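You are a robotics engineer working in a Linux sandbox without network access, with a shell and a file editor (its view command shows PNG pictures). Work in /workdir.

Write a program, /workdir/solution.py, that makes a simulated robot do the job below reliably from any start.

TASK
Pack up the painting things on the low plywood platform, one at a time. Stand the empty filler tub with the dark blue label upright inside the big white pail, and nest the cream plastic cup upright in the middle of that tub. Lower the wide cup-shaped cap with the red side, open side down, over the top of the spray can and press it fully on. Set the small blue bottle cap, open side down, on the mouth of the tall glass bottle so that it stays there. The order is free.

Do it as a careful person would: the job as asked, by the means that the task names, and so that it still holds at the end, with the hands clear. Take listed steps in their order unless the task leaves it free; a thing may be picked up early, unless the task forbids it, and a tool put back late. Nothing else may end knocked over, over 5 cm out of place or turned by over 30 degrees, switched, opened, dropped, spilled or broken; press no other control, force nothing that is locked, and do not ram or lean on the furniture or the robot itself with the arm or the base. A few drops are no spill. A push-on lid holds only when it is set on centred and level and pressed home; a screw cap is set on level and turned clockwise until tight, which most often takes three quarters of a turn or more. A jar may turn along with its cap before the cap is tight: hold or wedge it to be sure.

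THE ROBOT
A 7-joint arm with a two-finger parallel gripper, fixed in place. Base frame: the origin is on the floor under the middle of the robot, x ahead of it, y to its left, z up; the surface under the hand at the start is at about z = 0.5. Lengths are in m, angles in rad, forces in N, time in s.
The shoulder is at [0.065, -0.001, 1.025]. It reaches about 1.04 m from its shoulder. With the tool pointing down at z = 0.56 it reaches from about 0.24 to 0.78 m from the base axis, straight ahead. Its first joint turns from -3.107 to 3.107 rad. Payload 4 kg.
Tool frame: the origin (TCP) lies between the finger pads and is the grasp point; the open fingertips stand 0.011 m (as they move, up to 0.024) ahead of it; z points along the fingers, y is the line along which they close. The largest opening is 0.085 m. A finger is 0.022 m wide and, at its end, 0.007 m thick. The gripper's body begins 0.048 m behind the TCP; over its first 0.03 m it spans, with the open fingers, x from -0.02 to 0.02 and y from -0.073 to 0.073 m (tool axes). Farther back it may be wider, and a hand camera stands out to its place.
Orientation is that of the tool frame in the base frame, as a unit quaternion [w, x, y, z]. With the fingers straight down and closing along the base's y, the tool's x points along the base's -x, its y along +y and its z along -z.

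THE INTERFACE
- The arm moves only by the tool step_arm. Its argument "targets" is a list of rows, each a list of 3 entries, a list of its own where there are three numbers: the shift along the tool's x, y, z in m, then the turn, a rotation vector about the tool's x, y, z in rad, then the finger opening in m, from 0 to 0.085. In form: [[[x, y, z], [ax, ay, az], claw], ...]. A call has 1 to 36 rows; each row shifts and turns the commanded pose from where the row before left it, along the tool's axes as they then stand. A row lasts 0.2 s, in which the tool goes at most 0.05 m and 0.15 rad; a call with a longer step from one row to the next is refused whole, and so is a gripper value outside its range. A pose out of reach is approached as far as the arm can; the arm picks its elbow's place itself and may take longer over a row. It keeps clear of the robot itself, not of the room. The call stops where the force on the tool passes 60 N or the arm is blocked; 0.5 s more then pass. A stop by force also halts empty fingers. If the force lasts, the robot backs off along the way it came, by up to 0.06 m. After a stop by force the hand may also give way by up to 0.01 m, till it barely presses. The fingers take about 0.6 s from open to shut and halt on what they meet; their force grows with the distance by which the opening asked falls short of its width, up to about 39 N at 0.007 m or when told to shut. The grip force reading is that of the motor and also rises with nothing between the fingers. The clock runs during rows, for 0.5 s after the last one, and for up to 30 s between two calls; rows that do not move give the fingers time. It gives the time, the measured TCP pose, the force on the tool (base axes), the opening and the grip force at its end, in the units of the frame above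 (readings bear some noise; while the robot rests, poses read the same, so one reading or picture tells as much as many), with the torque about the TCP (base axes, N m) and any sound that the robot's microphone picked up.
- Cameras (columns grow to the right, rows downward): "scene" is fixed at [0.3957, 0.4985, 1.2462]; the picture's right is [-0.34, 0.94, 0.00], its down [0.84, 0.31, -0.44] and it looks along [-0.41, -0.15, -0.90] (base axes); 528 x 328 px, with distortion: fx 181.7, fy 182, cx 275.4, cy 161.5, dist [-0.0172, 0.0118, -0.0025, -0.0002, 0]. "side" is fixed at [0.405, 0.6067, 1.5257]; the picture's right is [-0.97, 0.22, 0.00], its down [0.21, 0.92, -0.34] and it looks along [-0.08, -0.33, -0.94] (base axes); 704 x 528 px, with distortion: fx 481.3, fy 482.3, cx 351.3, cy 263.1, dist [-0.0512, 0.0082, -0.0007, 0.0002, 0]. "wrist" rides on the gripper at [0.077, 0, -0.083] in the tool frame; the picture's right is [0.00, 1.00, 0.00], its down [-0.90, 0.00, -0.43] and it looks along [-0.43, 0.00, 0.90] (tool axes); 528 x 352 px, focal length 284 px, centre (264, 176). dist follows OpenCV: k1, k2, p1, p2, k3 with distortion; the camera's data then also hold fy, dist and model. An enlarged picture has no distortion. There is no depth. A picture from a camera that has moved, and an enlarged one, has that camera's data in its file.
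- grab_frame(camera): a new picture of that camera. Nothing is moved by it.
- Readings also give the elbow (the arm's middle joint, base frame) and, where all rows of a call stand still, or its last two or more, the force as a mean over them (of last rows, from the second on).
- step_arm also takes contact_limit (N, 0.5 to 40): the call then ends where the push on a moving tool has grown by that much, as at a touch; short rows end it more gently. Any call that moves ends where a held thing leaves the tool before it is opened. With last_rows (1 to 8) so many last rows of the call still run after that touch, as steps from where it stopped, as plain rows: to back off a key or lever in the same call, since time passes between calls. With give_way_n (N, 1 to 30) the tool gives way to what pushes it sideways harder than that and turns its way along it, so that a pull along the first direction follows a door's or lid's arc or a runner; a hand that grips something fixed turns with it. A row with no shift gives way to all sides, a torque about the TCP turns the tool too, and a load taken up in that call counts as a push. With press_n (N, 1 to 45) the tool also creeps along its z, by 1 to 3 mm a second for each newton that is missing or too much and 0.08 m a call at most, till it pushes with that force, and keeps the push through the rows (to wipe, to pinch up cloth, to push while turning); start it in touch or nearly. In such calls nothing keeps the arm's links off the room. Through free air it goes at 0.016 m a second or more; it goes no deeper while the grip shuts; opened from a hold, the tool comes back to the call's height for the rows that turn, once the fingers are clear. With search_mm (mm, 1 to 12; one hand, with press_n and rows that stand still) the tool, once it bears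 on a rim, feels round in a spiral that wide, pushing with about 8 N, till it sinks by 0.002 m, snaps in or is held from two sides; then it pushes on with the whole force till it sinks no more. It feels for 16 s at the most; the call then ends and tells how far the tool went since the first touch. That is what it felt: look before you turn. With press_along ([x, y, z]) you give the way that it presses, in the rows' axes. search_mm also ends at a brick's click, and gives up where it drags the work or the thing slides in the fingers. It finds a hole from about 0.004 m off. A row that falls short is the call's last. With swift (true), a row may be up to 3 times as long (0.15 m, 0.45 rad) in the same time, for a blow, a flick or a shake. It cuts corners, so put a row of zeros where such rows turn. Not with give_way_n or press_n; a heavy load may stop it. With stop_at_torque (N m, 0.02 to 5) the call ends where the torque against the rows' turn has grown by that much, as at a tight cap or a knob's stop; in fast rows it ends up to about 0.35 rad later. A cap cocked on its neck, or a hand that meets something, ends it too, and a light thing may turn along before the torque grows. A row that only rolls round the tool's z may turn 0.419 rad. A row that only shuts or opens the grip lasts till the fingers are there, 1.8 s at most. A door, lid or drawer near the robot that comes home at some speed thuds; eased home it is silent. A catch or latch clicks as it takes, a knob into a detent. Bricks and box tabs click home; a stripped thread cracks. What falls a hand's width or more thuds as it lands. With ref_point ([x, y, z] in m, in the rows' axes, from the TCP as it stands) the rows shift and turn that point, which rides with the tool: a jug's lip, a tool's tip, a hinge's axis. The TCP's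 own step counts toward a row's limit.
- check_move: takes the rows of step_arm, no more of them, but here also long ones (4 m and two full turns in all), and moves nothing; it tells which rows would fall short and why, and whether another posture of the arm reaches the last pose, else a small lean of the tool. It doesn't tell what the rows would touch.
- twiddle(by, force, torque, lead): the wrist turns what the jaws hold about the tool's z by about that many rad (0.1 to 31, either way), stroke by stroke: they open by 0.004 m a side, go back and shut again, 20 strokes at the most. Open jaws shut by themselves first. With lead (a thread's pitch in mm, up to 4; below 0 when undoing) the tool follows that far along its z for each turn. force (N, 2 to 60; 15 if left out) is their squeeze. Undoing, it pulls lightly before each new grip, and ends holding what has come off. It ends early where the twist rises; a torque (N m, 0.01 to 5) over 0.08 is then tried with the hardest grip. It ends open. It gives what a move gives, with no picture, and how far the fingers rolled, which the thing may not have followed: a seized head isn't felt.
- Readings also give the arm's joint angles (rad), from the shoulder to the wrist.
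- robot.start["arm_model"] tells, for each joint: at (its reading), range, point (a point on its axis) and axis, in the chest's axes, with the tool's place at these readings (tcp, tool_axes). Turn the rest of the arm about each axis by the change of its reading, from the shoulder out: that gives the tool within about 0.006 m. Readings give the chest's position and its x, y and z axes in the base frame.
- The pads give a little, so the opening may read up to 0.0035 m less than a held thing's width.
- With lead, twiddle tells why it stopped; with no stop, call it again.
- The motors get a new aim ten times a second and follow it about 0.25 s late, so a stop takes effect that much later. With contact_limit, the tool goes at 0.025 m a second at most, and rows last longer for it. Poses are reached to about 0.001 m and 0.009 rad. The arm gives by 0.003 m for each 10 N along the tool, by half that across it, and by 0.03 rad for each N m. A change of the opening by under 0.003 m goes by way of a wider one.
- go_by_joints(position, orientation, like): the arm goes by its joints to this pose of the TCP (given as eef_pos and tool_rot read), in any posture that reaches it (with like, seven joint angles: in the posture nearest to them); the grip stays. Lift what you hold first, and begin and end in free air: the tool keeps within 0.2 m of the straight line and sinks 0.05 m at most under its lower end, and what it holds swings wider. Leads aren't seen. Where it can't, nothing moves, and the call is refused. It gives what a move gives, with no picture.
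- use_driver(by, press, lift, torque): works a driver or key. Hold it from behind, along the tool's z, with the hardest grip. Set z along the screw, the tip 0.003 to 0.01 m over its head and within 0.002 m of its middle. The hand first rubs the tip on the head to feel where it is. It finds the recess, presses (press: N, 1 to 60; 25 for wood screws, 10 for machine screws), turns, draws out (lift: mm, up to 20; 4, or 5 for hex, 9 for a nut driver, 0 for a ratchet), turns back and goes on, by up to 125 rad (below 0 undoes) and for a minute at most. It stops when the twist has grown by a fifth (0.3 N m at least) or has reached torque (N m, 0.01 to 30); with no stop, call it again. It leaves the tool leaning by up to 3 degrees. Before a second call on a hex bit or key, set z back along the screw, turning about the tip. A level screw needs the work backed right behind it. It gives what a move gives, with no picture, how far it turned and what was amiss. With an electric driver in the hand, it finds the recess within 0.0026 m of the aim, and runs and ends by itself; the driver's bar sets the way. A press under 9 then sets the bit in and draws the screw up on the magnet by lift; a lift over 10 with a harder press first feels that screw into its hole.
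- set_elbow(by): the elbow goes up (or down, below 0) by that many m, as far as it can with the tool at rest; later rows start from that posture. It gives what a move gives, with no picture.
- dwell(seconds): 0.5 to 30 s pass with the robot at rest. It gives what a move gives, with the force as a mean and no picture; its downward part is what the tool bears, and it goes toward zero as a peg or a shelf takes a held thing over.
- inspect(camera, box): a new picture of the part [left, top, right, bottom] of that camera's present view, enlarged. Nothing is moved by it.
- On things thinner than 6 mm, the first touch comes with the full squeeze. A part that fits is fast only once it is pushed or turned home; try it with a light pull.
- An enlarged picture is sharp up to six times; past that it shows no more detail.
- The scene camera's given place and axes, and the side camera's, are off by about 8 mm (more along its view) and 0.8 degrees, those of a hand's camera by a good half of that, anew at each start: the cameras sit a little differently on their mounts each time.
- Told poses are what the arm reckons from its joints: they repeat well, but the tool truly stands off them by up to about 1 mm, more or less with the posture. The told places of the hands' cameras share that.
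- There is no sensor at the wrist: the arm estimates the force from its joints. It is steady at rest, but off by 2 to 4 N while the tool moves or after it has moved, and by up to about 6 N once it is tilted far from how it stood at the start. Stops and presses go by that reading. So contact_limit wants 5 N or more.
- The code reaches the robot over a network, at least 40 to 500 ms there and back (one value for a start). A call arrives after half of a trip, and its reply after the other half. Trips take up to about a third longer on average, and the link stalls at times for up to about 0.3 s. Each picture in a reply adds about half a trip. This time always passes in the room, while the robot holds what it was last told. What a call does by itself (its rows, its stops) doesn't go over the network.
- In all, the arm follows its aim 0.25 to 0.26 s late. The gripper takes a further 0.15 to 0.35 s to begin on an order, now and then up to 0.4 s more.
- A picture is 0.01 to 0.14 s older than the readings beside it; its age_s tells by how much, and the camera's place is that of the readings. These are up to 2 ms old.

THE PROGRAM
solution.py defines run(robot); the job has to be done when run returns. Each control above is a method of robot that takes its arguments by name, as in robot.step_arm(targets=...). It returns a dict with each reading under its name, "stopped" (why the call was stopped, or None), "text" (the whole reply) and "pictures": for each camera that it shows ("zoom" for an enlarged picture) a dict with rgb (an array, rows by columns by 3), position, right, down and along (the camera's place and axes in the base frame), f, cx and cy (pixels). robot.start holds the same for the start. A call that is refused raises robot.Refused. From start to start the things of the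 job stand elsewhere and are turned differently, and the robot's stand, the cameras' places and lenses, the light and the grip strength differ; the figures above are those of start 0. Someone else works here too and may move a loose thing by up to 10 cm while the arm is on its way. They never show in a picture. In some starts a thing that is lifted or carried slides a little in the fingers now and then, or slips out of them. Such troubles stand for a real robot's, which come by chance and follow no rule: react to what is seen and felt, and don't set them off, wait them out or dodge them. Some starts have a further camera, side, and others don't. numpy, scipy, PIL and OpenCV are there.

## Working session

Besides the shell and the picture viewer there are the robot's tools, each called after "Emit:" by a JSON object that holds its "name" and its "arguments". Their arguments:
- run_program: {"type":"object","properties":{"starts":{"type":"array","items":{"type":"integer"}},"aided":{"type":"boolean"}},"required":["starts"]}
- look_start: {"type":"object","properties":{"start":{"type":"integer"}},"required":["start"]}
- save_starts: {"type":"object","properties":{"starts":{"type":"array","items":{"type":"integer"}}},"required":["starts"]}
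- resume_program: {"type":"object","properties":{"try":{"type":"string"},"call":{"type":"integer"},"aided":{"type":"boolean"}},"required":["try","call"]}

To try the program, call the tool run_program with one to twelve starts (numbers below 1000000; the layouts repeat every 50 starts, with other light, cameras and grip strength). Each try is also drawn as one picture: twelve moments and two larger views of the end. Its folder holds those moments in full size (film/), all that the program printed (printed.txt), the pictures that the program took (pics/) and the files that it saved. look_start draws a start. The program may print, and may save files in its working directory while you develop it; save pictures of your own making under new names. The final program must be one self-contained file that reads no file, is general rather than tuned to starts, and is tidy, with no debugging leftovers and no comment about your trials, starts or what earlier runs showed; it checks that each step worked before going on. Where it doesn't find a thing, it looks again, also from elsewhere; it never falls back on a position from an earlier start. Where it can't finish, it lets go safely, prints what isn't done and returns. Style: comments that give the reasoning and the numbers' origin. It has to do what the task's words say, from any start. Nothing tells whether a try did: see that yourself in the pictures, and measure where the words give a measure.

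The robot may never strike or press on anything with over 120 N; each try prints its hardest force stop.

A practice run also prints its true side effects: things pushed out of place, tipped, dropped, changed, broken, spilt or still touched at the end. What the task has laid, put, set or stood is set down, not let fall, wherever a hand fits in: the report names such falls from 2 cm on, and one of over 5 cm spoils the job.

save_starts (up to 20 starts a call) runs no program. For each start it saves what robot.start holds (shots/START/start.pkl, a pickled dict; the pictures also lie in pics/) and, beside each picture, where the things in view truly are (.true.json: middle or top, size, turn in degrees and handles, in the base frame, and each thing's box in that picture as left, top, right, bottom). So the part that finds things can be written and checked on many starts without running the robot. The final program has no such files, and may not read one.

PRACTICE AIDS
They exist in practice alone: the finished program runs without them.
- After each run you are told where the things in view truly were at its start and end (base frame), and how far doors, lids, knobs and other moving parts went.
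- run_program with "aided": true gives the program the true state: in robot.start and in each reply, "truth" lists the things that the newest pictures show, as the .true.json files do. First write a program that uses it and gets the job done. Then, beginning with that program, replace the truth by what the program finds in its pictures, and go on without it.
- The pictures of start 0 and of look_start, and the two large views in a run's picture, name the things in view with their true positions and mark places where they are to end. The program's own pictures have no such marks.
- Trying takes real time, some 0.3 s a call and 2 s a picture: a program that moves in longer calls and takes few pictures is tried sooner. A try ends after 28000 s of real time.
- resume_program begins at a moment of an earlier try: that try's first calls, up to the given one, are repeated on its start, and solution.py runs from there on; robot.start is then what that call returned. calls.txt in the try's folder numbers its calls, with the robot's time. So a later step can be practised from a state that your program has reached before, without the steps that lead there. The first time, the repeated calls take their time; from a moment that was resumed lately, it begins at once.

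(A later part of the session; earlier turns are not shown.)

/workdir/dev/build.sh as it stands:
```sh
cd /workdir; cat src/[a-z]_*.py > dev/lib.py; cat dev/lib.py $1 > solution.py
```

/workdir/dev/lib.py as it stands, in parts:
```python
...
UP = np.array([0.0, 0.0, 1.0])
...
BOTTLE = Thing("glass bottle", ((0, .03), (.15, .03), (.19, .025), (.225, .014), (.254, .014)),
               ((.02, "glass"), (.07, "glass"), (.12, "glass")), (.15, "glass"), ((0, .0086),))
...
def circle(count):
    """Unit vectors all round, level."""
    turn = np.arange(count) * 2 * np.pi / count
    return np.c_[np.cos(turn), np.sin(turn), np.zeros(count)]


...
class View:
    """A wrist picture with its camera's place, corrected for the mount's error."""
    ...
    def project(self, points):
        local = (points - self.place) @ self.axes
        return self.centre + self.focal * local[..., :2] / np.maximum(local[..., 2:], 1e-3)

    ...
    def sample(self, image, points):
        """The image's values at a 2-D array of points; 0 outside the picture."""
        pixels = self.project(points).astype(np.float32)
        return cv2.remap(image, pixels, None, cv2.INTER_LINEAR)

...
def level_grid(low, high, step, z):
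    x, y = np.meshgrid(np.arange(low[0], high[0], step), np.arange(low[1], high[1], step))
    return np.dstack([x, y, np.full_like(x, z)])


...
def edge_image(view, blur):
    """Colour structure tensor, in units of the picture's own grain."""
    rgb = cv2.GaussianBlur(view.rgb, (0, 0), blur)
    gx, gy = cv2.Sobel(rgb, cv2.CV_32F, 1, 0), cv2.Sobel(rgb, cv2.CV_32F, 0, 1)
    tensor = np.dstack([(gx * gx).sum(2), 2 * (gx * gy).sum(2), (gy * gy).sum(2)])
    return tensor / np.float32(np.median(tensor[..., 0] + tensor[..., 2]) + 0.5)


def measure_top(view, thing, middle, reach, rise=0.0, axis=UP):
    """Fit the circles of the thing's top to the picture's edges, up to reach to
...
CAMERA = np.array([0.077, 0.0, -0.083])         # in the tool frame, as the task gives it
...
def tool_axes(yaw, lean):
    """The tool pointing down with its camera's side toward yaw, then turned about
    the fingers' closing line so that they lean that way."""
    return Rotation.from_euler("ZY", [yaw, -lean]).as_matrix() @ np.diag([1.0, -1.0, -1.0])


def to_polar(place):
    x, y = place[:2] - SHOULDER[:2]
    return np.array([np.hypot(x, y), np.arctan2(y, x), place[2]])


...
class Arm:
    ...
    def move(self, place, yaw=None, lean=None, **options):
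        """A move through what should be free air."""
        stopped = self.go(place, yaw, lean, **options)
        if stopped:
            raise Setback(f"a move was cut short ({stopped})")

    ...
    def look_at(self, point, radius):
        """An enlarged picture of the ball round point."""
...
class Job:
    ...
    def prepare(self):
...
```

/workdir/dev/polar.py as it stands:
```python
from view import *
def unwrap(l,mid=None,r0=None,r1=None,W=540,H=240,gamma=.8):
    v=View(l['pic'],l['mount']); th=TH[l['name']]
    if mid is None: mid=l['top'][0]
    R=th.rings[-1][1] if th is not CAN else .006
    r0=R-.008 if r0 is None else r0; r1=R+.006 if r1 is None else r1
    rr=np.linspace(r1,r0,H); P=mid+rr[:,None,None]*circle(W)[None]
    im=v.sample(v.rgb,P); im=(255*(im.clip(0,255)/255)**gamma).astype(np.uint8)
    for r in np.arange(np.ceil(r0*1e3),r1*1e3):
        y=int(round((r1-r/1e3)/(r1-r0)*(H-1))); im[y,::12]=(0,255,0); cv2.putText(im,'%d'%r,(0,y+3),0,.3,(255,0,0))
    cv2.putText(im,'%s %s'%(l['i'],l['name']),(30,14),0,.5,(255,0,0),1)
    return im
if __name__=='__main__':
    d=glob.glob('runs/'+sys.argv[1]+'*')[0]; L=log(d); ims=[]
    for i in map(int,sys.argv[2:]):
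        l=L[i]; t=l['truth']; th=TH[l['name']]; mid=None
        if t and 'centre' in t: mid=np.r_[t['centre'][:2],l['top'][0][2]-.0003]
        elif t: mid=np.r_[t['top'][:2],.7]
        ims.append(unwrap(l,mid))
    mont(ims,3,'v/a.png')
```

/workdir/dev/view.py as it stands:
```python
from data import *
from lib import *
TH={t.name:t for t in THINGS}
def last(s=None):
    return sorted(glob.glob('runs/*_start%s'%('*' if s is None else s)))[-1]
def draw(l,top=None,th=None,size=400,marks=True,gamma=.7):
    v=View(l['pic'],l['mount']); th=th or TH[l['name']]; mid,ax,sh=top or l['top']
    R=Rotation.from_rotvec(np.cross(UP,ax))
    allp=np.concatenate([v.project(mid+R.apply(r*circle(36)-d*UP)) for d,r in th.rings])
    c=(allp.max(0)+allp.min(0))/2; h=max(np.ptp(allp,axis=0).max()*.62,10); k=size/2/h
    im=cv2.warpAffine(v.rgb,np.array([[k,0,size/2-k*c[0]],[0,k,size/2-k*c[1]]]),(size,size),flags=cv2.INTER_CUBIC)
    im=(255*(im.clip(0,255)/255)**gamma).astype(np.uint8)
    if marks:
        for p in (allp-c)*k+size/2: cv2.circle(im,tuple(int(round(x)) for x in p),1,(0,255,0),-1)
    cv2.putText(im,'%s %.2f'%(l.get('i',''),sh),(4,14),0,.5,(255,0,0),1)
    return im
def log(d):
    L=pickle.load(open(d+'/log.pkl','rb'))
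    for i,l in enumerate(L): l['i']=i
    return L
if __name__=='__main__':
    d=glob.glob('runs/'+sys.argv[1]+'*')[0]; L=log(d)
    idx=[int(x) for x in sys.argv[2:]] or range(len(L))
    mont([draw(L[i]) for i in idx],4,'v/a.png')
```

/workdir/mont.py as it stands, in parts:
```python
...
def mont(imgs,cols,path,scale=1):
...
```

Emit:
{"name": "run_program", "arguments": {"starts": [5], "aided": true}}

```text
start 5: the program ran to its end; ended at 257 s after 152 calls; force stops 0; side effects: none; picture: runs/015_start5/film.png
truly, at the start (base frame, m): screw cap middle [0.561, 0.188, 0.507], turned -45.0 degrees; glass bottle middle [0.408, 0.275, 0.627], turned 51.0 degrees; spray paint can middle [0.58, 0.329, 0.586], turned 85.0 degrees; empty filler tub middle [0.662, 0.22, 0.567], turned 171.0 degrees; white pot top [0.197, 0.415, 0.504], turned 154.0 degrees; plastic cup middle [0.675, 0.003, 0.542], turned -179.0 degrees
truly, at the end (base frame, m): screw cap middle [0.374, 0.37, 0.507], turned -12.0 degrees; glass bottle middle [0.408, 0.275, 0.627], turned 51.0 degrees; spray paint can middle [0.58, 0.329, 0.586], turned 85.0 degrees; empty filler tub middle [0.199, 0.417, 0.571], turned -135.0 degrees; white pot top [0.197, 0.415, 0.504], turned 154.0 degrees; plastic cup middle [0.201, 0.416, 0.551], turned -110.0 degrees; spray can cap middle [0.581, 0.329, 0.67], turned -67.0 degrees; chalk block middle [0.802, 0.517, 0.506], turned 5.0 degrees
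e err [-1.4  6.2  0.3] tilt 0
  #31 bottle cap* d[-0.2  0.1  0.1] tilt 0.6 sh 0.97 true err [-0.7  0.   0.2] tilt 0
  #32 bottle cap* d[-0.1  0.2 -0. ] tilt 0.5 sh 0.96 true err [0.  0.1 0.2] tilt 0
  #33 bottle cap* d[ 0.  0. -0.] tilt 0.5 sh 0.96 true err [-0.5 -0.1  0.1] tilt 0
  #34 bottle cap* d[ 0.2 -0.5  0.2] tilt 0.5 sh 0.97 true err [ 0.  -0.7  0.4] tilt 0
  #35 bottle cap* d[-0.   0.4 -0.1] tilt 0.5 sh 0.94 true err [-0.3 -0.2  0.2] tilt 0
  call 114 step_arm stopped: stopped in row 6: the force on the tool changed by as much as was asked; the commanded pose now lies on the row's line, as far along as the tool got [] [0.4067, 0.2814, 0.7807] [-0.5, -0.8, -1.0] 0.0315
seat bottle cap stopped in row 6: the force on the tool changed by as much as was asked; the commanded pose now lies on the row's line, as far along as the tool got [-0.5, -0.8, -1.0] []
  #36 bottle cap* d[ 0.3 -0.1  0. ] tilt 0.4 sh 0.97 true err [-0.5  0.2 -0. ] tilt 0
> let_go [0.407 0.281 0.742] call 115
  call 116 step_arm stopped: None ['heard: thud'] [0.4068, 0.2815, 0.7807] [-0.6, -1.1, -1.4] 0.046
  #37 bottle cap d[ 3.9 -3.5  0. ] tilt 0.0 sh 0.40 true err [ 36.5 -92.3 242.3] tilt 0
> pick spray can's cap 0.905 0.0 call 118
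  #38 spray can's cap d[1.2 2.7 0. ] tilt 0.0 sh 0.37 true err [0.6 0.5 0.3] tilt 0
  #39 spray can's cap d[-0.1  0.4  0. ] tilt 0.0 sh 0.41 true err [0.5 0.9 0.3] tilt 0
  #40 spray can's cap* d[0.1 1.  1.7] tilt 0.7 sh 0.99 true err [0.4 1.6 2. ] tilt 0
  #41 spray can's cap* d[-0.5  0.1 -0.1] tilt 0.7 sh 0.98 true err [0.8 1.5 2.5] tilt 0
> seat call 131
  #42 spray can d[ 2.1 -1.8  0. ] tilt 0.0 sh 0.79 true err [0.5 0.1 0.3] tilt 0
  #43 spray can d[-0.3  0.   0. ] tilt 0.0 sh 0.89 true err [0.2 0.1 0.3] tilt 0
  #44 spray can's cap* d[ 0.1 -0.5 -0.7] tilt 0.6 sh 0.98 true err [1.2 1.3 1.6] tilt 0
  #45 spray can's cap* d[0.2 0.  0.4] tilt 0.5 sh 0.93 true err [0.8 1.2 2.4] tilt 0
  #46 spray can's cap* d[0.  0.1 0.1] tilt 0.5 sh 0.96 true err [0.4 0.9 2.5] tilt 0
  #47 spray can's cap* d[-0.2 -0.1 -0.1] tilt 0.6 sh 0.93 true err [1.1 1.4 2.4] tilt 0
  #48 spray can's cap* d[-0.1  0.7 -0. ] tilt 0.6 sh 0.93 true err [0.4 1.6 2.2] tilt 0
seat spray can's cap None [-0.3, -1.8, 10.4] []
  #49 spray can's cap* d[ 0.6 -0.7  0.2] tilt 0.7 sh 0.96 true err [0.9 1.  2.5] tilt 0
> let_go [0.58  0.329 0.644] call 148
  #50 spray can's cap d[0.7 0.5 0. ] tilt 0.0 sh 0.32 true err [-0.1  0.6 -0.7] tilt 0
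mount [-8.6  0.2 -7.3] [ 0.28 -0.24  0.14] level 0.5003
```

```bash
cd /workdir && head -40 runs/015_start5/printed.txt | cut -c1-150
```

```text
> sweep call 0
> pick tub 0.349 0.0 call 19
  #0 tub d[-1.2  2.4  0. ] tilt 0.0 sh 0.82 true err [0.  0.2 0.8] tilt 0
  #1 tub d[0.1 0.1 0. ] tilt 0.0 sh 0.69 true err [0.1 0.3 0.8] tilt 0
  #2 tub* d[-0.2  0.5  1.9] tilt 1.3 sh 0.71 true err [-2.5  0.3  1.7] tilt 0
  #3 tub* d[-0.1 -0.6 -1.2] tilt 0.9 sh 0.69 true err [-0.9 -1.1  0.2] tilt 0
> seat call 32
  #4 pail d[-2.9  3.3  0. ] tilt 0.0 sh 0.78 true err [0.2 0.5]
  #5 pail d[0.1 0.1 0. ] tilt 0.0 sh 0.79 true err [0.3 0.6]
  #6 tub* d[0.2 0.7 0.2] tilt 0.7 sh 0.72 true err [0.1 0.8 0.6] tilt 1
  #7 tub* d[ 0.  -0.2  0.2] tilt 0.8 sh 0.70 true err [0.  0.5 0.9] tilt 1
  #8 tub* d[ 0.1  0.  -0.3] tilt 0.8 sh 0.70 true err [-0.1 -0.1  0.7] tilt 1
  #9 tub* d[-0.8  1.4  2.2] tilt 1.4 sh 0.63 true err [0.2 2.2 2.7] tilt 1
  #10 tub* d[ 1.1 -1.6 -2.3] tilt 1.4 sh 0.63 true err [ 1.9 -1.1  0.7] tilt 1
seat tub None [2.2, 0.3, -2.3] []
  #11 tub* d[-0.2  0.2  0.6] tilt 0.4 sh 0.72 true err [ 0.3 -1.2  1.5] tilt 0
> let_go [0.197 0.416 0.504] call 49
  #12 tub d[0.6 0.6 0. ] tilt 0.0 sh 0.72 true err [-0.1  0.3  0.8] tilt 0
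> pick cup -0.002 0.0 call 52
  #13 cup d[-3.7  4.8  0. ] tilt 0.0 sh 0.72 true err [-1.4  0.3  0.8] tilt 0
  #14 cup d[-0.1 -0.7  0. ] tilt 0.0 sh 0.59 true err [-1.4 -0.4  0.8] tilt 0
  #15 cup* d[1.3 0.5 1.9] tilt 0.4 sh 0.72 true err [0.7 0.3 1.7] tilt 0
  #16 cup* d[-0.   0.1 -0. ] tilt 0.5 sh 0.67 true err [0.4 0.1 1.7] tilt 0
> seat call 66
  #17 tub d[0. 0. 0.] tilt 0.0 sh 0.92 true err [-0.   0.3  0.8] tilt 0
  #18 tub d[0. 0. 0.] tilt 0.0 sh 0.99 true err [-0.   0.3  0.8] tilt 0
  #19 cup* d[-0.  -0.4  1.2] tilt 1.3 sh 0.53 true err [0.3 1.4 3.1] tilt 1
  #20 cup* d[-0.6 -0.2 -1.6] tilt 0.2 sh 0.61 true err [-0.3 -0.2  1.3] tilt 1
  #21 cup* d[ 0.2 -0.6  1.2] tilt 1.7 sh 0.54 true err [-0.  -2.   2.9] tilt 1
  #22 cup* d[-0.2  0.6  0. ] tilt 2.1 sh 0.57 true err [ 0.3 -2.2  2.7] tilt 1
seat cup None [-0.6, -1.4, 4.5] []
  #23 cup* d[ 6.8 12.5  7. ] tilt 3.0 sh 0.18 true err [ 7.4 10.6  9.8] tilt 0
> let_go [0.198 0.416 0.51 ] call 81
  #24 cup d[ 1.6 -3.3  0. ] tilt 0.0 sh 0.34 true err [-1.4 -3.   1.3] tilt 2
> pick bottle cap 0.359 0.0 call 84
  #25 bottle cap d[0.4 2.4 0. ] tilt 0.0 sh 0.99 true err [0.1 0.4 0.3] tilt 0
  #26 bottle cap d[0.1 0.1 0. ] tilt 0.0 sh 1.00 true err [0.2 0.5 0.3] tilt 0
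  #27 bottle cap* d[-0.5  0.3 -0.2] tilt 0.2 sh 0.99 true err [-0.2 -0.2  0.1] tilt 0
  #28 bottle cap* d[ 0.3 -0.3 -0.1] tilt 0.2 sh 0.99 true err [-0.2  0.1  0.7] tilt 0
> seat call 98
```

```bash
cd /workdir && sed -n 41,44p runs/015_start5/printed.txt | cut -c1-150; python3 - <<'E'
import sys; sys.path.insert(0,'dev')
from polar import *
L=log('runs/015_start5')
ims=[L[i]['pic']['rgb'] for i in (29,30,31,35,43,39)]
l=L[30]; ims.append(unwrap(l,np.array([.408,.275,.754]),0,.024,528,352))
l=L[43]; ims.append(unwrap(l,None,0,.036,528,352))
l=L[39]; ims.append(unwrap(l,None,.022,.038,528,352))
mont(ims,3,'v/a.png')
E
```

```text
  #29 glass bottle d[-0.9  4.3  0. ] tilt 0.0 sh 0.51 true err [-0.2  3.6  0.3] tilt 0
  #30 glass bottle d[-1.2  2.6  0. ] tilt 0.0 sh 0.39 true err [-1.4  6.2  0.3] tilt 0
  #31 bottle cap* d[-0.2  0.1  0.1] tilt 0.6 sh 0.97 true err [-0.7  0.   0.2] tilt 0
  #32 bottle cap* d[-0.1  0.2 -0. ] tilt 0.5 sh 0.96 true err [0.  0.1 0.2] tilt 0
```

View /workdir/v/a.png

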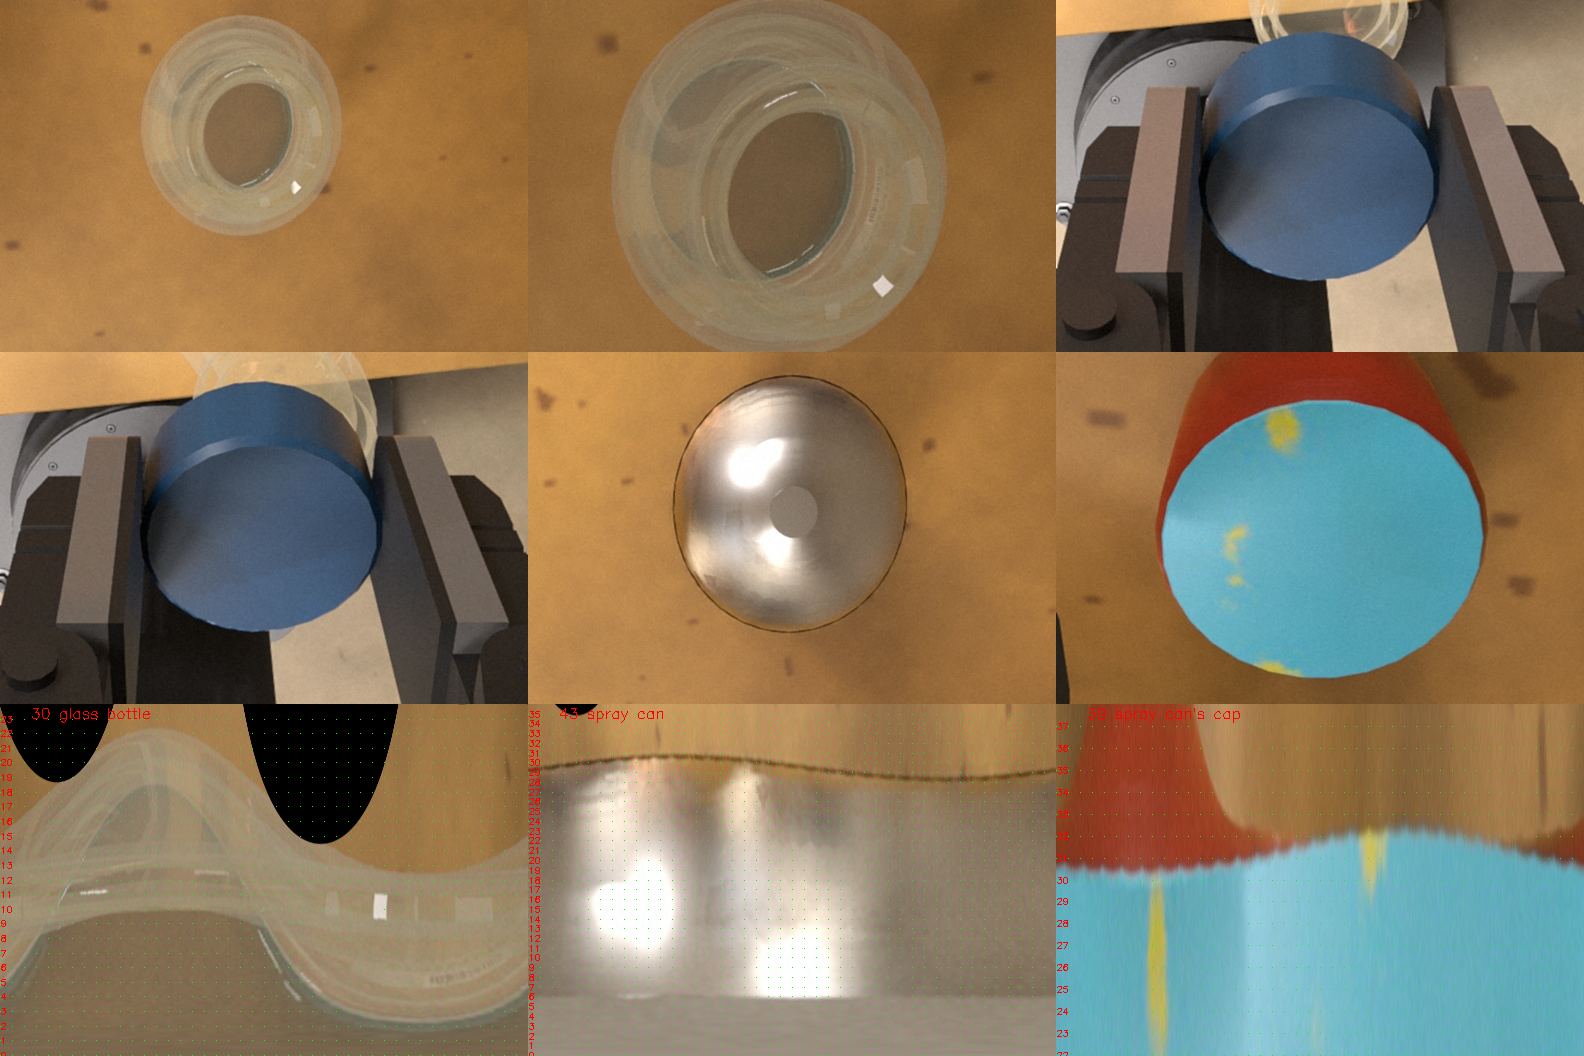

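```bash
cd /workdir && cat > dev/e8.py <<'E'
import pickle
def run(robot):
    J=Job(robot); J.prepare(); a=J.arm; L=[]
    T={t['name']:t for t in robot.grab_frame(camera='side')['truth']}
    t=T['glass bottle']; top=np.r_[t['centre'][:2],J.level+.254]; yaw=to_polar(top)[1]
    def shot(rad):
        v=a.look_at(top,rad); L.append(dict(pic=dict(v.picture),mount=a.mount,name='glass bottle',top=(top,UP,1),truth=t,level=J.level))
    for D,off in ((.25,(0,0)),(.18,(0,0)),(.125,(0,0)),(.125,(.005,.005)),(.125,(.02,0)),(.125,(.05,0))):
        a.move(top+D*UP+tool_axes(yaw,0)@(np.r_[off,0]-CAMERA),yaw,0); shot(.026)
    pickle.dump(L,open('log.pkl','wb'))
E
sh dev/build.sh dev/e8.py
```

```text
(no output)
```

Emit:
{"name": "run_program", "arguments": {"starts": [5,9,12], "aided": true}}

```text
start 5: the program ran to its end; ended at 63 s after 32 calls; force stops 0; side effects: none; picture: runs/016_start5/film.png
truly, at the start (base frame, m): screw cap middle [0.561, 0.188, 0.507], turned -45.0 degrees; glass bottle middle [0.408, 0.275, 0.627], turned 51.0 degrees; spray paint can middle [0.58, 0.329, 0.586], turned 85.0 degrees; empty filler tub middle [0.662, 0.22, 0.567], turned 171.0 degrees; white pot top [0.197, 0.415, 0.504], turned 154.0 degrees; plastic cup middle [0.675, 0.003, 0.542], turned -179.0 degrees
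truly, at the end (base frame, m): screw cap middle [0.561, 0.188, 0.507], turned -45.0 degrees; glass bottle middle [0.408, 0.275, 0.627], turned 51.0 degrees; spray paint can middle [0.58, 0.329, 0.586], turned 85.0 degrees; empty filler tub middle [0.662, 0.22, 0.567], turned 171.0 degrees; white pot top [0.197, 0.415, 0.504], turned 154.0 degrees; plastic cup middle [0.675, 0.003, 0.542], turned -179.0 degrees; white pail middle [0.197, 0.415, 0.6], turned 154.0 degrees; spray can cap middle [0.434, 0.471, 0.525], turned -45.0 degrees

start 9: the program ran to its end; ended at 58 s after 32 calls; force stops 0; side effects: none; picture: runs/016_start9/film.png
truly, at the start (base frame, m): screw cap middle [0.531, 0.289, 0.507], turned -45.0 degrees; glass bottle middle [0.375, 0.395, 0.627], turned 145.0 degrees; spray paint can middle [0.459, 0.344, 0.586], turned 14.0 degrees; empty filler tub middle [0.608, 0.014, 0.567], turned 55.0 degrees; white pot top [0.196, 0.521, 0.504], turned -139.0 degrees; plastic cup middle [0.662, 0.333, 0.542], turned 99.0 degrees
truly, at the end (base frame, m): screw cap middle [0.531, 0.289, 0.507], turned -45.0 degrees; glass bottle middle [0.375, 0.395, 0.627], turned 145.0 degrees; spray paint can middle [0.459, 0.344, 0.586], turned 14.0 degrees; empty filler tub middle [0.608, 0.014, 0.567], turned 55.0 degrees; white pot top [0.196, 0.521, 0.504], turned -139.0 degrees; plastic cup middle [0.662, 0.333, 0.542], turned 99.0 degrees; white pail middle [0.196, 0.521, 0.6], turned -139.0 degrees; spray can cap middle [0.404, 0.572, 0.525], turned -45.0 degrees

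start 12: the program ran to its end; ended at 60 s after 32 calls; force stops 0; side effects: none; picture: runs/016_start12/film.png
truly, at the start (base frame, m): screw cap middle [0.694, 0.198, 0.507], turned -45.0 degrees; glass bottle middle [0.655, 0.344, 0.627], turned 46.0 degrees; spray paint can middle [0.623, 0.165, 0.586], turned 111.0 degrees; empty filler tub middle [0.812, 0.091, 0.567], turned 91.0 degrees; white pot top [0.435, 0.3, 0.504], turned 39.0 degrees; plastic cup middle [0.773, 0.222, 0.542], turned 128.0 degrees; white pail middle [0.435, 0.3, 0.6], turned 39.0 degrees
truly, at the end (base frame, m): screw cap middle [0.694, 0.198, 0.507], turned -45.0 degrees; glass bottle middle [0.655, 0.344, 0.627], turned 46.0 degrees; spray paint can middle [0.623, 0.165, 0.586], turned 111.0 degrees; empty filler tub middle [0.812, 0.091, 0.567], turned 91.0 degrees; plastic cup middle [0.773, 0.222, 0.542], turned 128.0 degrees; white pail middle [0.435, 0.3, 0.6], turned 39.0 degrees; spray can cap middle [0.566, 0.48, 0.525], turned -45.0 degrees
```

```bash
cd /workdir && python3 - <<'E'
import sys; sys.path.insert(0,'dev')
from polar import *
ims=[]
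for s in (5,9,12):
    L=log(last(s))
    for l in L:
        v=View(l['pic'],l['mount']); G=level_grid(l['top'][0]-.024,l['top'][0]+.024,.00016,l['top'][0][2])
        im=v.sample(v.rgb,G); m=np.median(im,(0,1)); ims.append(((im-m)*3+128).clip(0,255).astype(np.uint8))
mont(ims,6,'v/a.png',.9)
E
```

```text
(no output)
```

View /workdir/v/a.png

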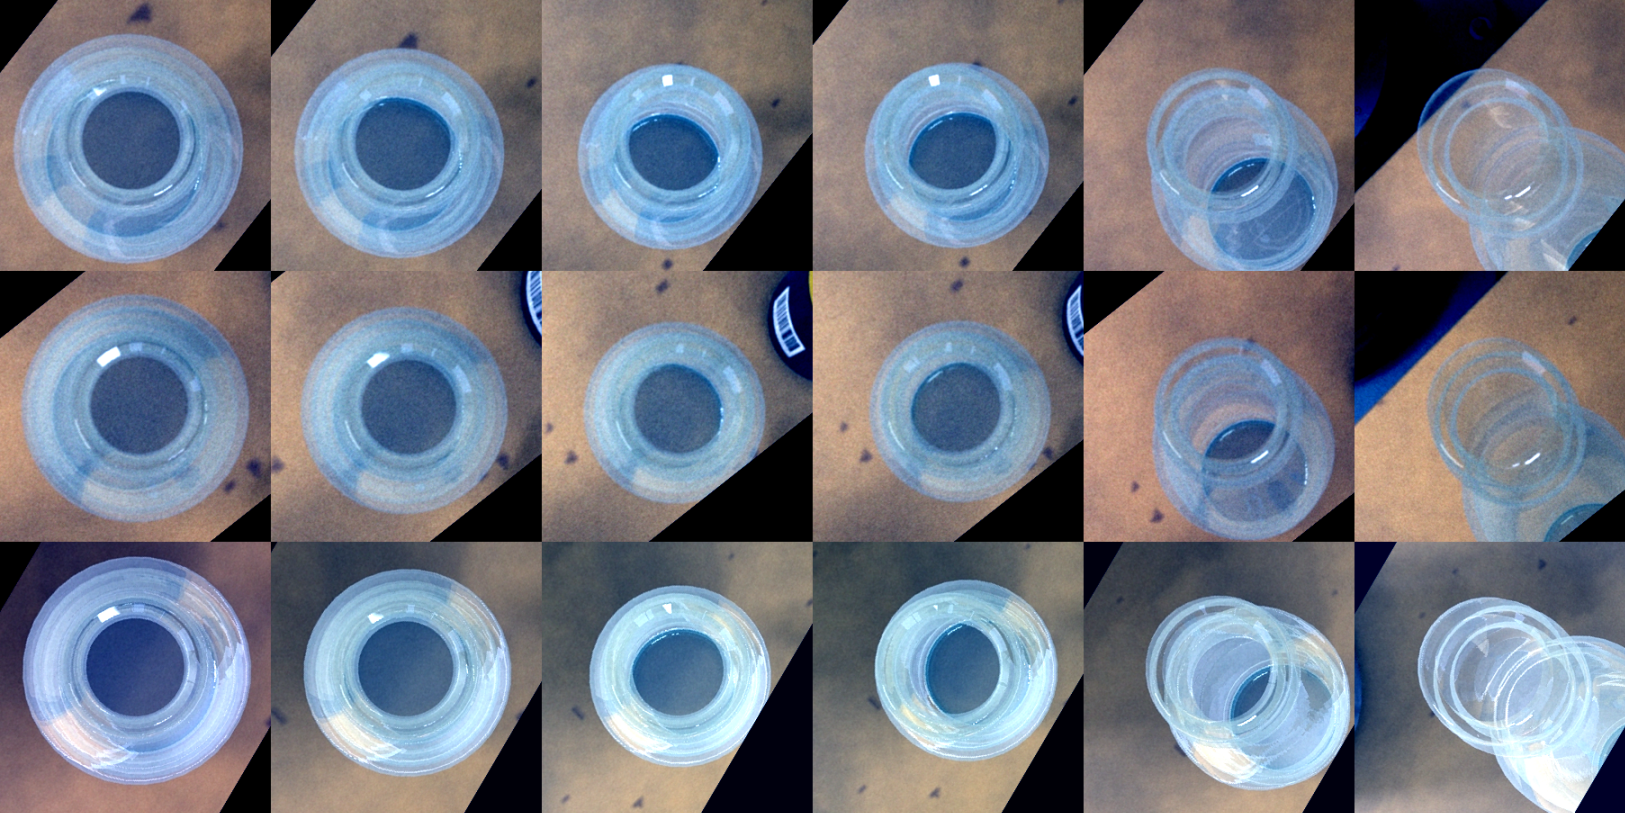

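```bash
cd /workdir && cat > dev/rings.py <<'E'
from polar import *
from scipy.optimize import minimize
def ringscore(V,E,mid,depth,rs):
    out=0
    for v,e in zip(V,E):
        P=mid-depth*UP+np.asarray(rs)[:,None,None]*circle(120)[None]
        q=v.project(P[len(rs)//2]); al=np.roll(q,1,0)-np.roll(q,-1,0); n=np.c_[al[:,1],-al[:,0]]/np.linalg.norm(al,axis=1,keepdims=True)
        T=v.sample(e,P); ac=(T*np.c_[n[:,0]**2,n[:,0]*n[:,1],n[:,1]**2]).sum(-1); wh=T[...,0]+T[...,2]
        out=out+((2*ac-wh)/(wh+8)).mean(1)
    return out/len(V)
if __name__=='__main__':
  ims=[]
  for s in (5,9,12):
    L=log(last(s)); V=[View(l['pic'],l['mount']) for l in L]; E=[edge_image(v,1.3) for v in V]; mid=L[0]['top'][0].copy()
    g=level_grid((-.002,-.002),(.002,.002),.0001,0).reshape(-1,3)
    sc=[ringscore(V[4:],E[4:],mid+d,0,[.0102,.0127]).sum() for d in g]; d=g[np.argmax(sc)]; print(s,d*1e3); mid+=d
    rs=np.arange(.007,.033,.00005); ds=np.r_[np.arange(-.006,.04,.0004),np.arange(.04,.26,.001)]
    H=np.array([ringscore(V,E,mid,dd,rs) for dd in ds])
    im=cv2.applyColorMap((H/H.max()*255).clip(0,255).astype(np.uint8),cv2.COLORMAP_JET)[...,::-1].copy(); im=cv2.resize(im,None,fx=1,fy=2)
    for r in range(8,33,2): cv2.putText(im,'|%d'%r,(int((r/1e3-.007)/.00005),10),0,.35,(255,255,255))
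    for k in range(15,len(ds),25): cv2.putText(im,'-%.0f'%(ds[k]*1e3),(0,2*k+3),0,.35,(255,255,255))
    ims.append(im)
    pk=(H==cv2.dilate(H,np.ones((25,15),np.uint8)))&(H>.55*H.max())
    print([(round(ds[i]*1e3,1),round(rs[j]*1e3,2),round(float(H[i,j]),2)) for i,j in np.argwhere(pk)].__repr__().replace('np.float64',''))
  mont(ims,3,'v/a.png')
E
python3 dev/rings.py
```

```text
5 [-0.2  0.5  0. ]
[((8.0), (9.4), 0.52), ((23.2), (9.45), 0.54), ((31.6), (9.8), 0.54), ((59.0), (11.95), 0.38), ((85.0), (27.15), 0.69), ((229.0), (26.3), 0.48)]
9 [1.7 0.3 0. ]
[((-2.0), (11.95), 0.21), ((6.0), (8.55), 0.3), ((7.2), (9.3), 0.29), ((28.8), (9.15), 0.28), ((32.8), (10.5), 0.34), ((38.0), (9.65), 0.28), ((38.0), (20.95), 0.24), ((49.0), (22.25), 0.25), ((74.0), (25.55), 0.33), ((78.0), (13.55), 0.24), ((90.0), (26.95), 0.33), ((112.0), (12.45), 0.19), ((121.0), (17.95), 0.2), ((131.0), (18.55), 0.2), ((134.0), (15.2), 0.21), ((137.0), (16.8), 0.21), ((139.0), (32.05), 0.22), ((150.0), (17.6), 0.21), ((152.0), (18.25), 0.21), ((158.0), (18.95), 0.21), ((169.0), (19.55), 0.21), ((222.0), (25.6), 0.31)]
12 [ 0.5 -1.4  0. ]
[((-4.0), (11.6), 0.47), ((0.0), (13.35), 0.46), ((2.0), (10.4), 0.44), ((2.8), (14.0), 0.44), ((4.0), (12.25), 0.46), ((5.2), (8.9), 0.59), ((9.6), (14.95), 0.45), ((10.4), (11.85), 0.43), ((16.0), (9.15), 0.56), ((16.8), (14.05), 0.4), ((17.2), (10.9), 0.4), ((23.6), (9.2), 0.56), ((30.4), (19.25), 0.47), ((31.2), (10.45), 0.55), ((71.0), (25.3), 0.69), ((77.0), (13.55), 0.43), ((87.0), (14.35), 0.43), ((118.0), (15.75), 0.4), ((125.0), (17.3), 0.39), ((139.0), (30.0), 0.43), ((143.0), (18.65), 0.39), ((173.0), (21.6), 0.41), ((221.0), (25.5), 0.49), ((245.0), (27.8), 0.41)]
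```

View /workdir/v/a.png

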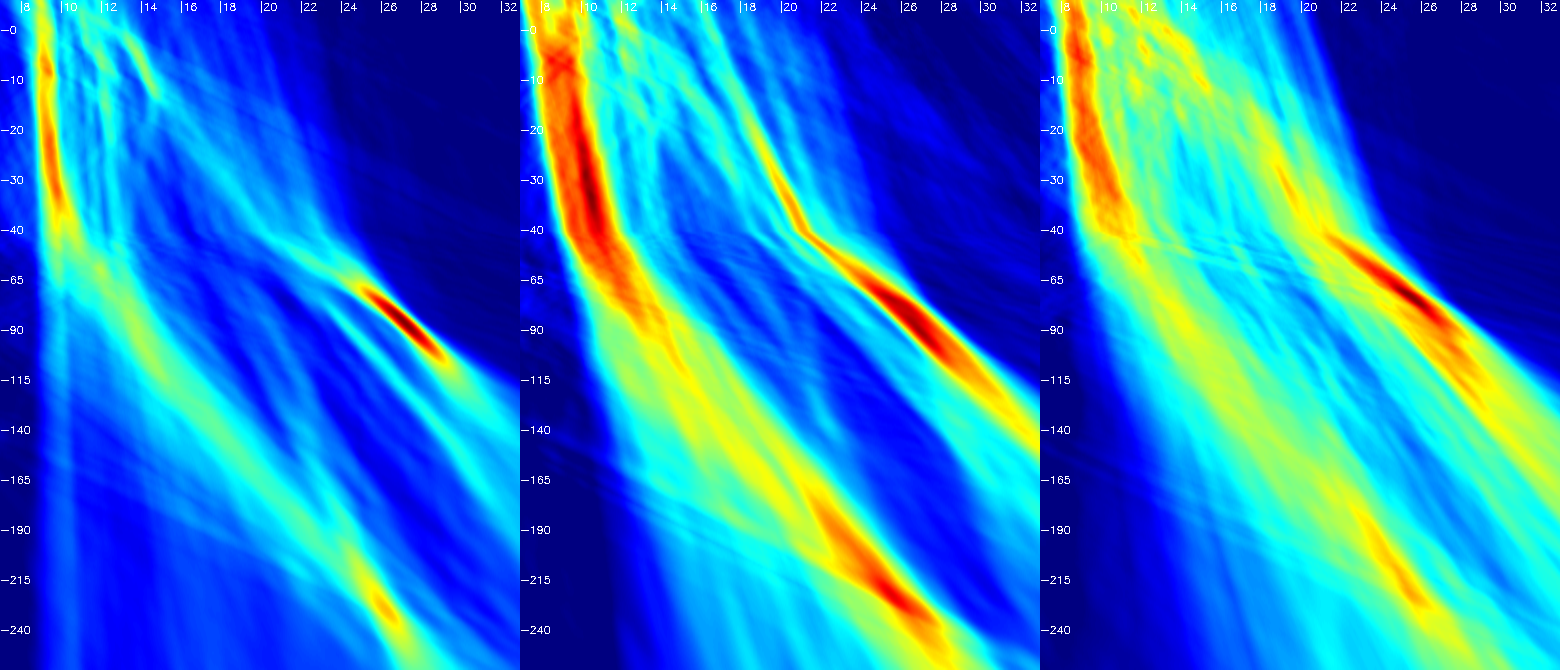

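```bash
cd /workdir && cat > dev/t12.py <<'E'
from polar import *
import dataclasses
for s in (5,9,12):
    L=log(last(s)); print(s,L[0]['truth']['yaw'])
    for l in L:
        v=View(l['pic'],l['mount']); mid=l['top'][0]; out=[]
        for rings in (((.022,.0094),),((.085,.027),),((.022,.0094),(.085,.027)),((.008,.0143),),((0,.0103),(0,.013))):
            t=measure_top(v,dataclasses.replace(BOTTLE,rings=rings),mid,.004)
            out.append('%5.1f %5.1f %.2f'%(*(t.middle-mid)[:2]*1e3,t.share))
        print('  ',((v.place-mid)*1e3).round(0),' | '.join(out))
E
python3 dev/t12.py
```

```text
5 51.0
   [ -3.   9. 256.]  -0.5   0.3 1.00 |  -0.5   0.3 0.99 |  -0.5   0.3 1.00 |  -1.8   4.0 0.61 |  -1.5   2.3 0.60
   [ -3.   9. 188.]  -0.3   0.5 0.84 |  -0.2   0.5 1.00 |  -0.3   0.5 1.00 |  -3.3  -1.8 0.28 |  -1.8   3.6 0.58
   [ -3.   9. 132.]  -0.9   3.8 0.54 |   0.0   0.5 1.00 |  -0.1   0.6 1.00 |  -0.2   0.4 0.49 |  -2.1   0.2 0.53
   [  4.   9. 132.]  -0.1   0.4 0.67 |  -0.1   0.3 0.99 |  -0.1   0.4 1.00 |  -0.2   0.4 0.59 |  -1.1  -0.4 0.41
   [ 12.  21. 132.]   0.7   1.9 0.48 |   0.1   0.9 0.66 |   0.7   1.9 0.67 |   0.2   1.1 0.63 |   0.3   0.1 0.72
   [ 36.  40. 132.]  -4.2  -4.3 0.37 |  -2.1  -1.3 0.32 |  -4.2  -4.3 0.44 |  -2.2  -0.8 0.43 |  -0.1   0.9 0.70
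9 145.0
   [ -3.   3. 253.]   1.0  -0.4 0.93 |   1.1  -0.5 1.00 |   1.0  -0.4 1.00 |  -0.8   0.9 0.43 |  -1.0  -1.1 0.38
   [ -3.   3. 183.]   0.9  -0.2 0.98 |   0.9  -0.2 1.00 |   0.9  -0.2 1.00 |  -3.6   4.4 0.26 |  -0.1   2.0 0.38
   [ -3.   3. 128.]   0.8  -0.1 0.67 |   0.9  -0.0 0.84 |   0.8  -0.1 0.99 |  -1.1  -1.9 0.29 |   1.9  -1.1 0.38
   [  4.   3. 129.]   0.9  -0.4 0.77 |   1.0  -0.5 0.99 |   0.9  -0.4 1.00 |  -0.7  -0.5 0.24 |  -1.0  -0.3 0.53
   [  9.  19. 129.]   0.9  -1.5 0.31 |   1.2   0.0 0.69 |   1.2   0.1 0.72 |   1.2   0.3 0.54 |   1.4   0.7 0.53
   [ 28.  42. 128.]  -2.5  -4.2 0.37 |   0.2  -1.7 0.36 |  -2.5  -4.1 0.41 |   1.9   1.2 0.49 |   3.2   3.2 0.53
12 46.0
   [  1.   1. 250.]  -0.1  -2.0 0.99 |  -0.1  -2.0 0.99 |  -0.1  -2.0 1.00 |   0.6  -0.5 0.68 |   1.2   0.1 0.63
   [  1.   1. 181.]  -0.3  -1.8 1.00 |  -0.3  -1.8 1.00 |  -0.3  -1.8 1.00 |  -4.5   1.8 0.34 |  -0.9   0.4 0.72
   [  1.   2. 126.]  -0.0  -1.8 0.80 |  -0.1  -1.9 0.91 |  -0.1  -1.8 1.00 |  -2.1  -2.6 0.38 |  -1.9  -2.3 0.62
   [  8.  -0. 126.]   0.1  -1.7 0.83 |  -0.2  -1.8 0.97 |  -0.0  -1.8 0.99 |  -0.2  -1.7 0.52 |  -1.1  -1.8 0.56
   [ 18.  12. 127.]   0.9  -0.8 0.59 |  -0.3  -1.7 0.70 |   0.7  -0.8 0.74 |  -1.0  -1.9 0.58 |  -0.1  -1.6 0.82
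   [ 44.  27. 126.]   0.3  -0.9 0.46 |  -2.7  -3.3 0.50 |   0.5  -1.1 0.68 |  -2.1  -3.5 0.56 |   0.3  -1.3 0.74
```

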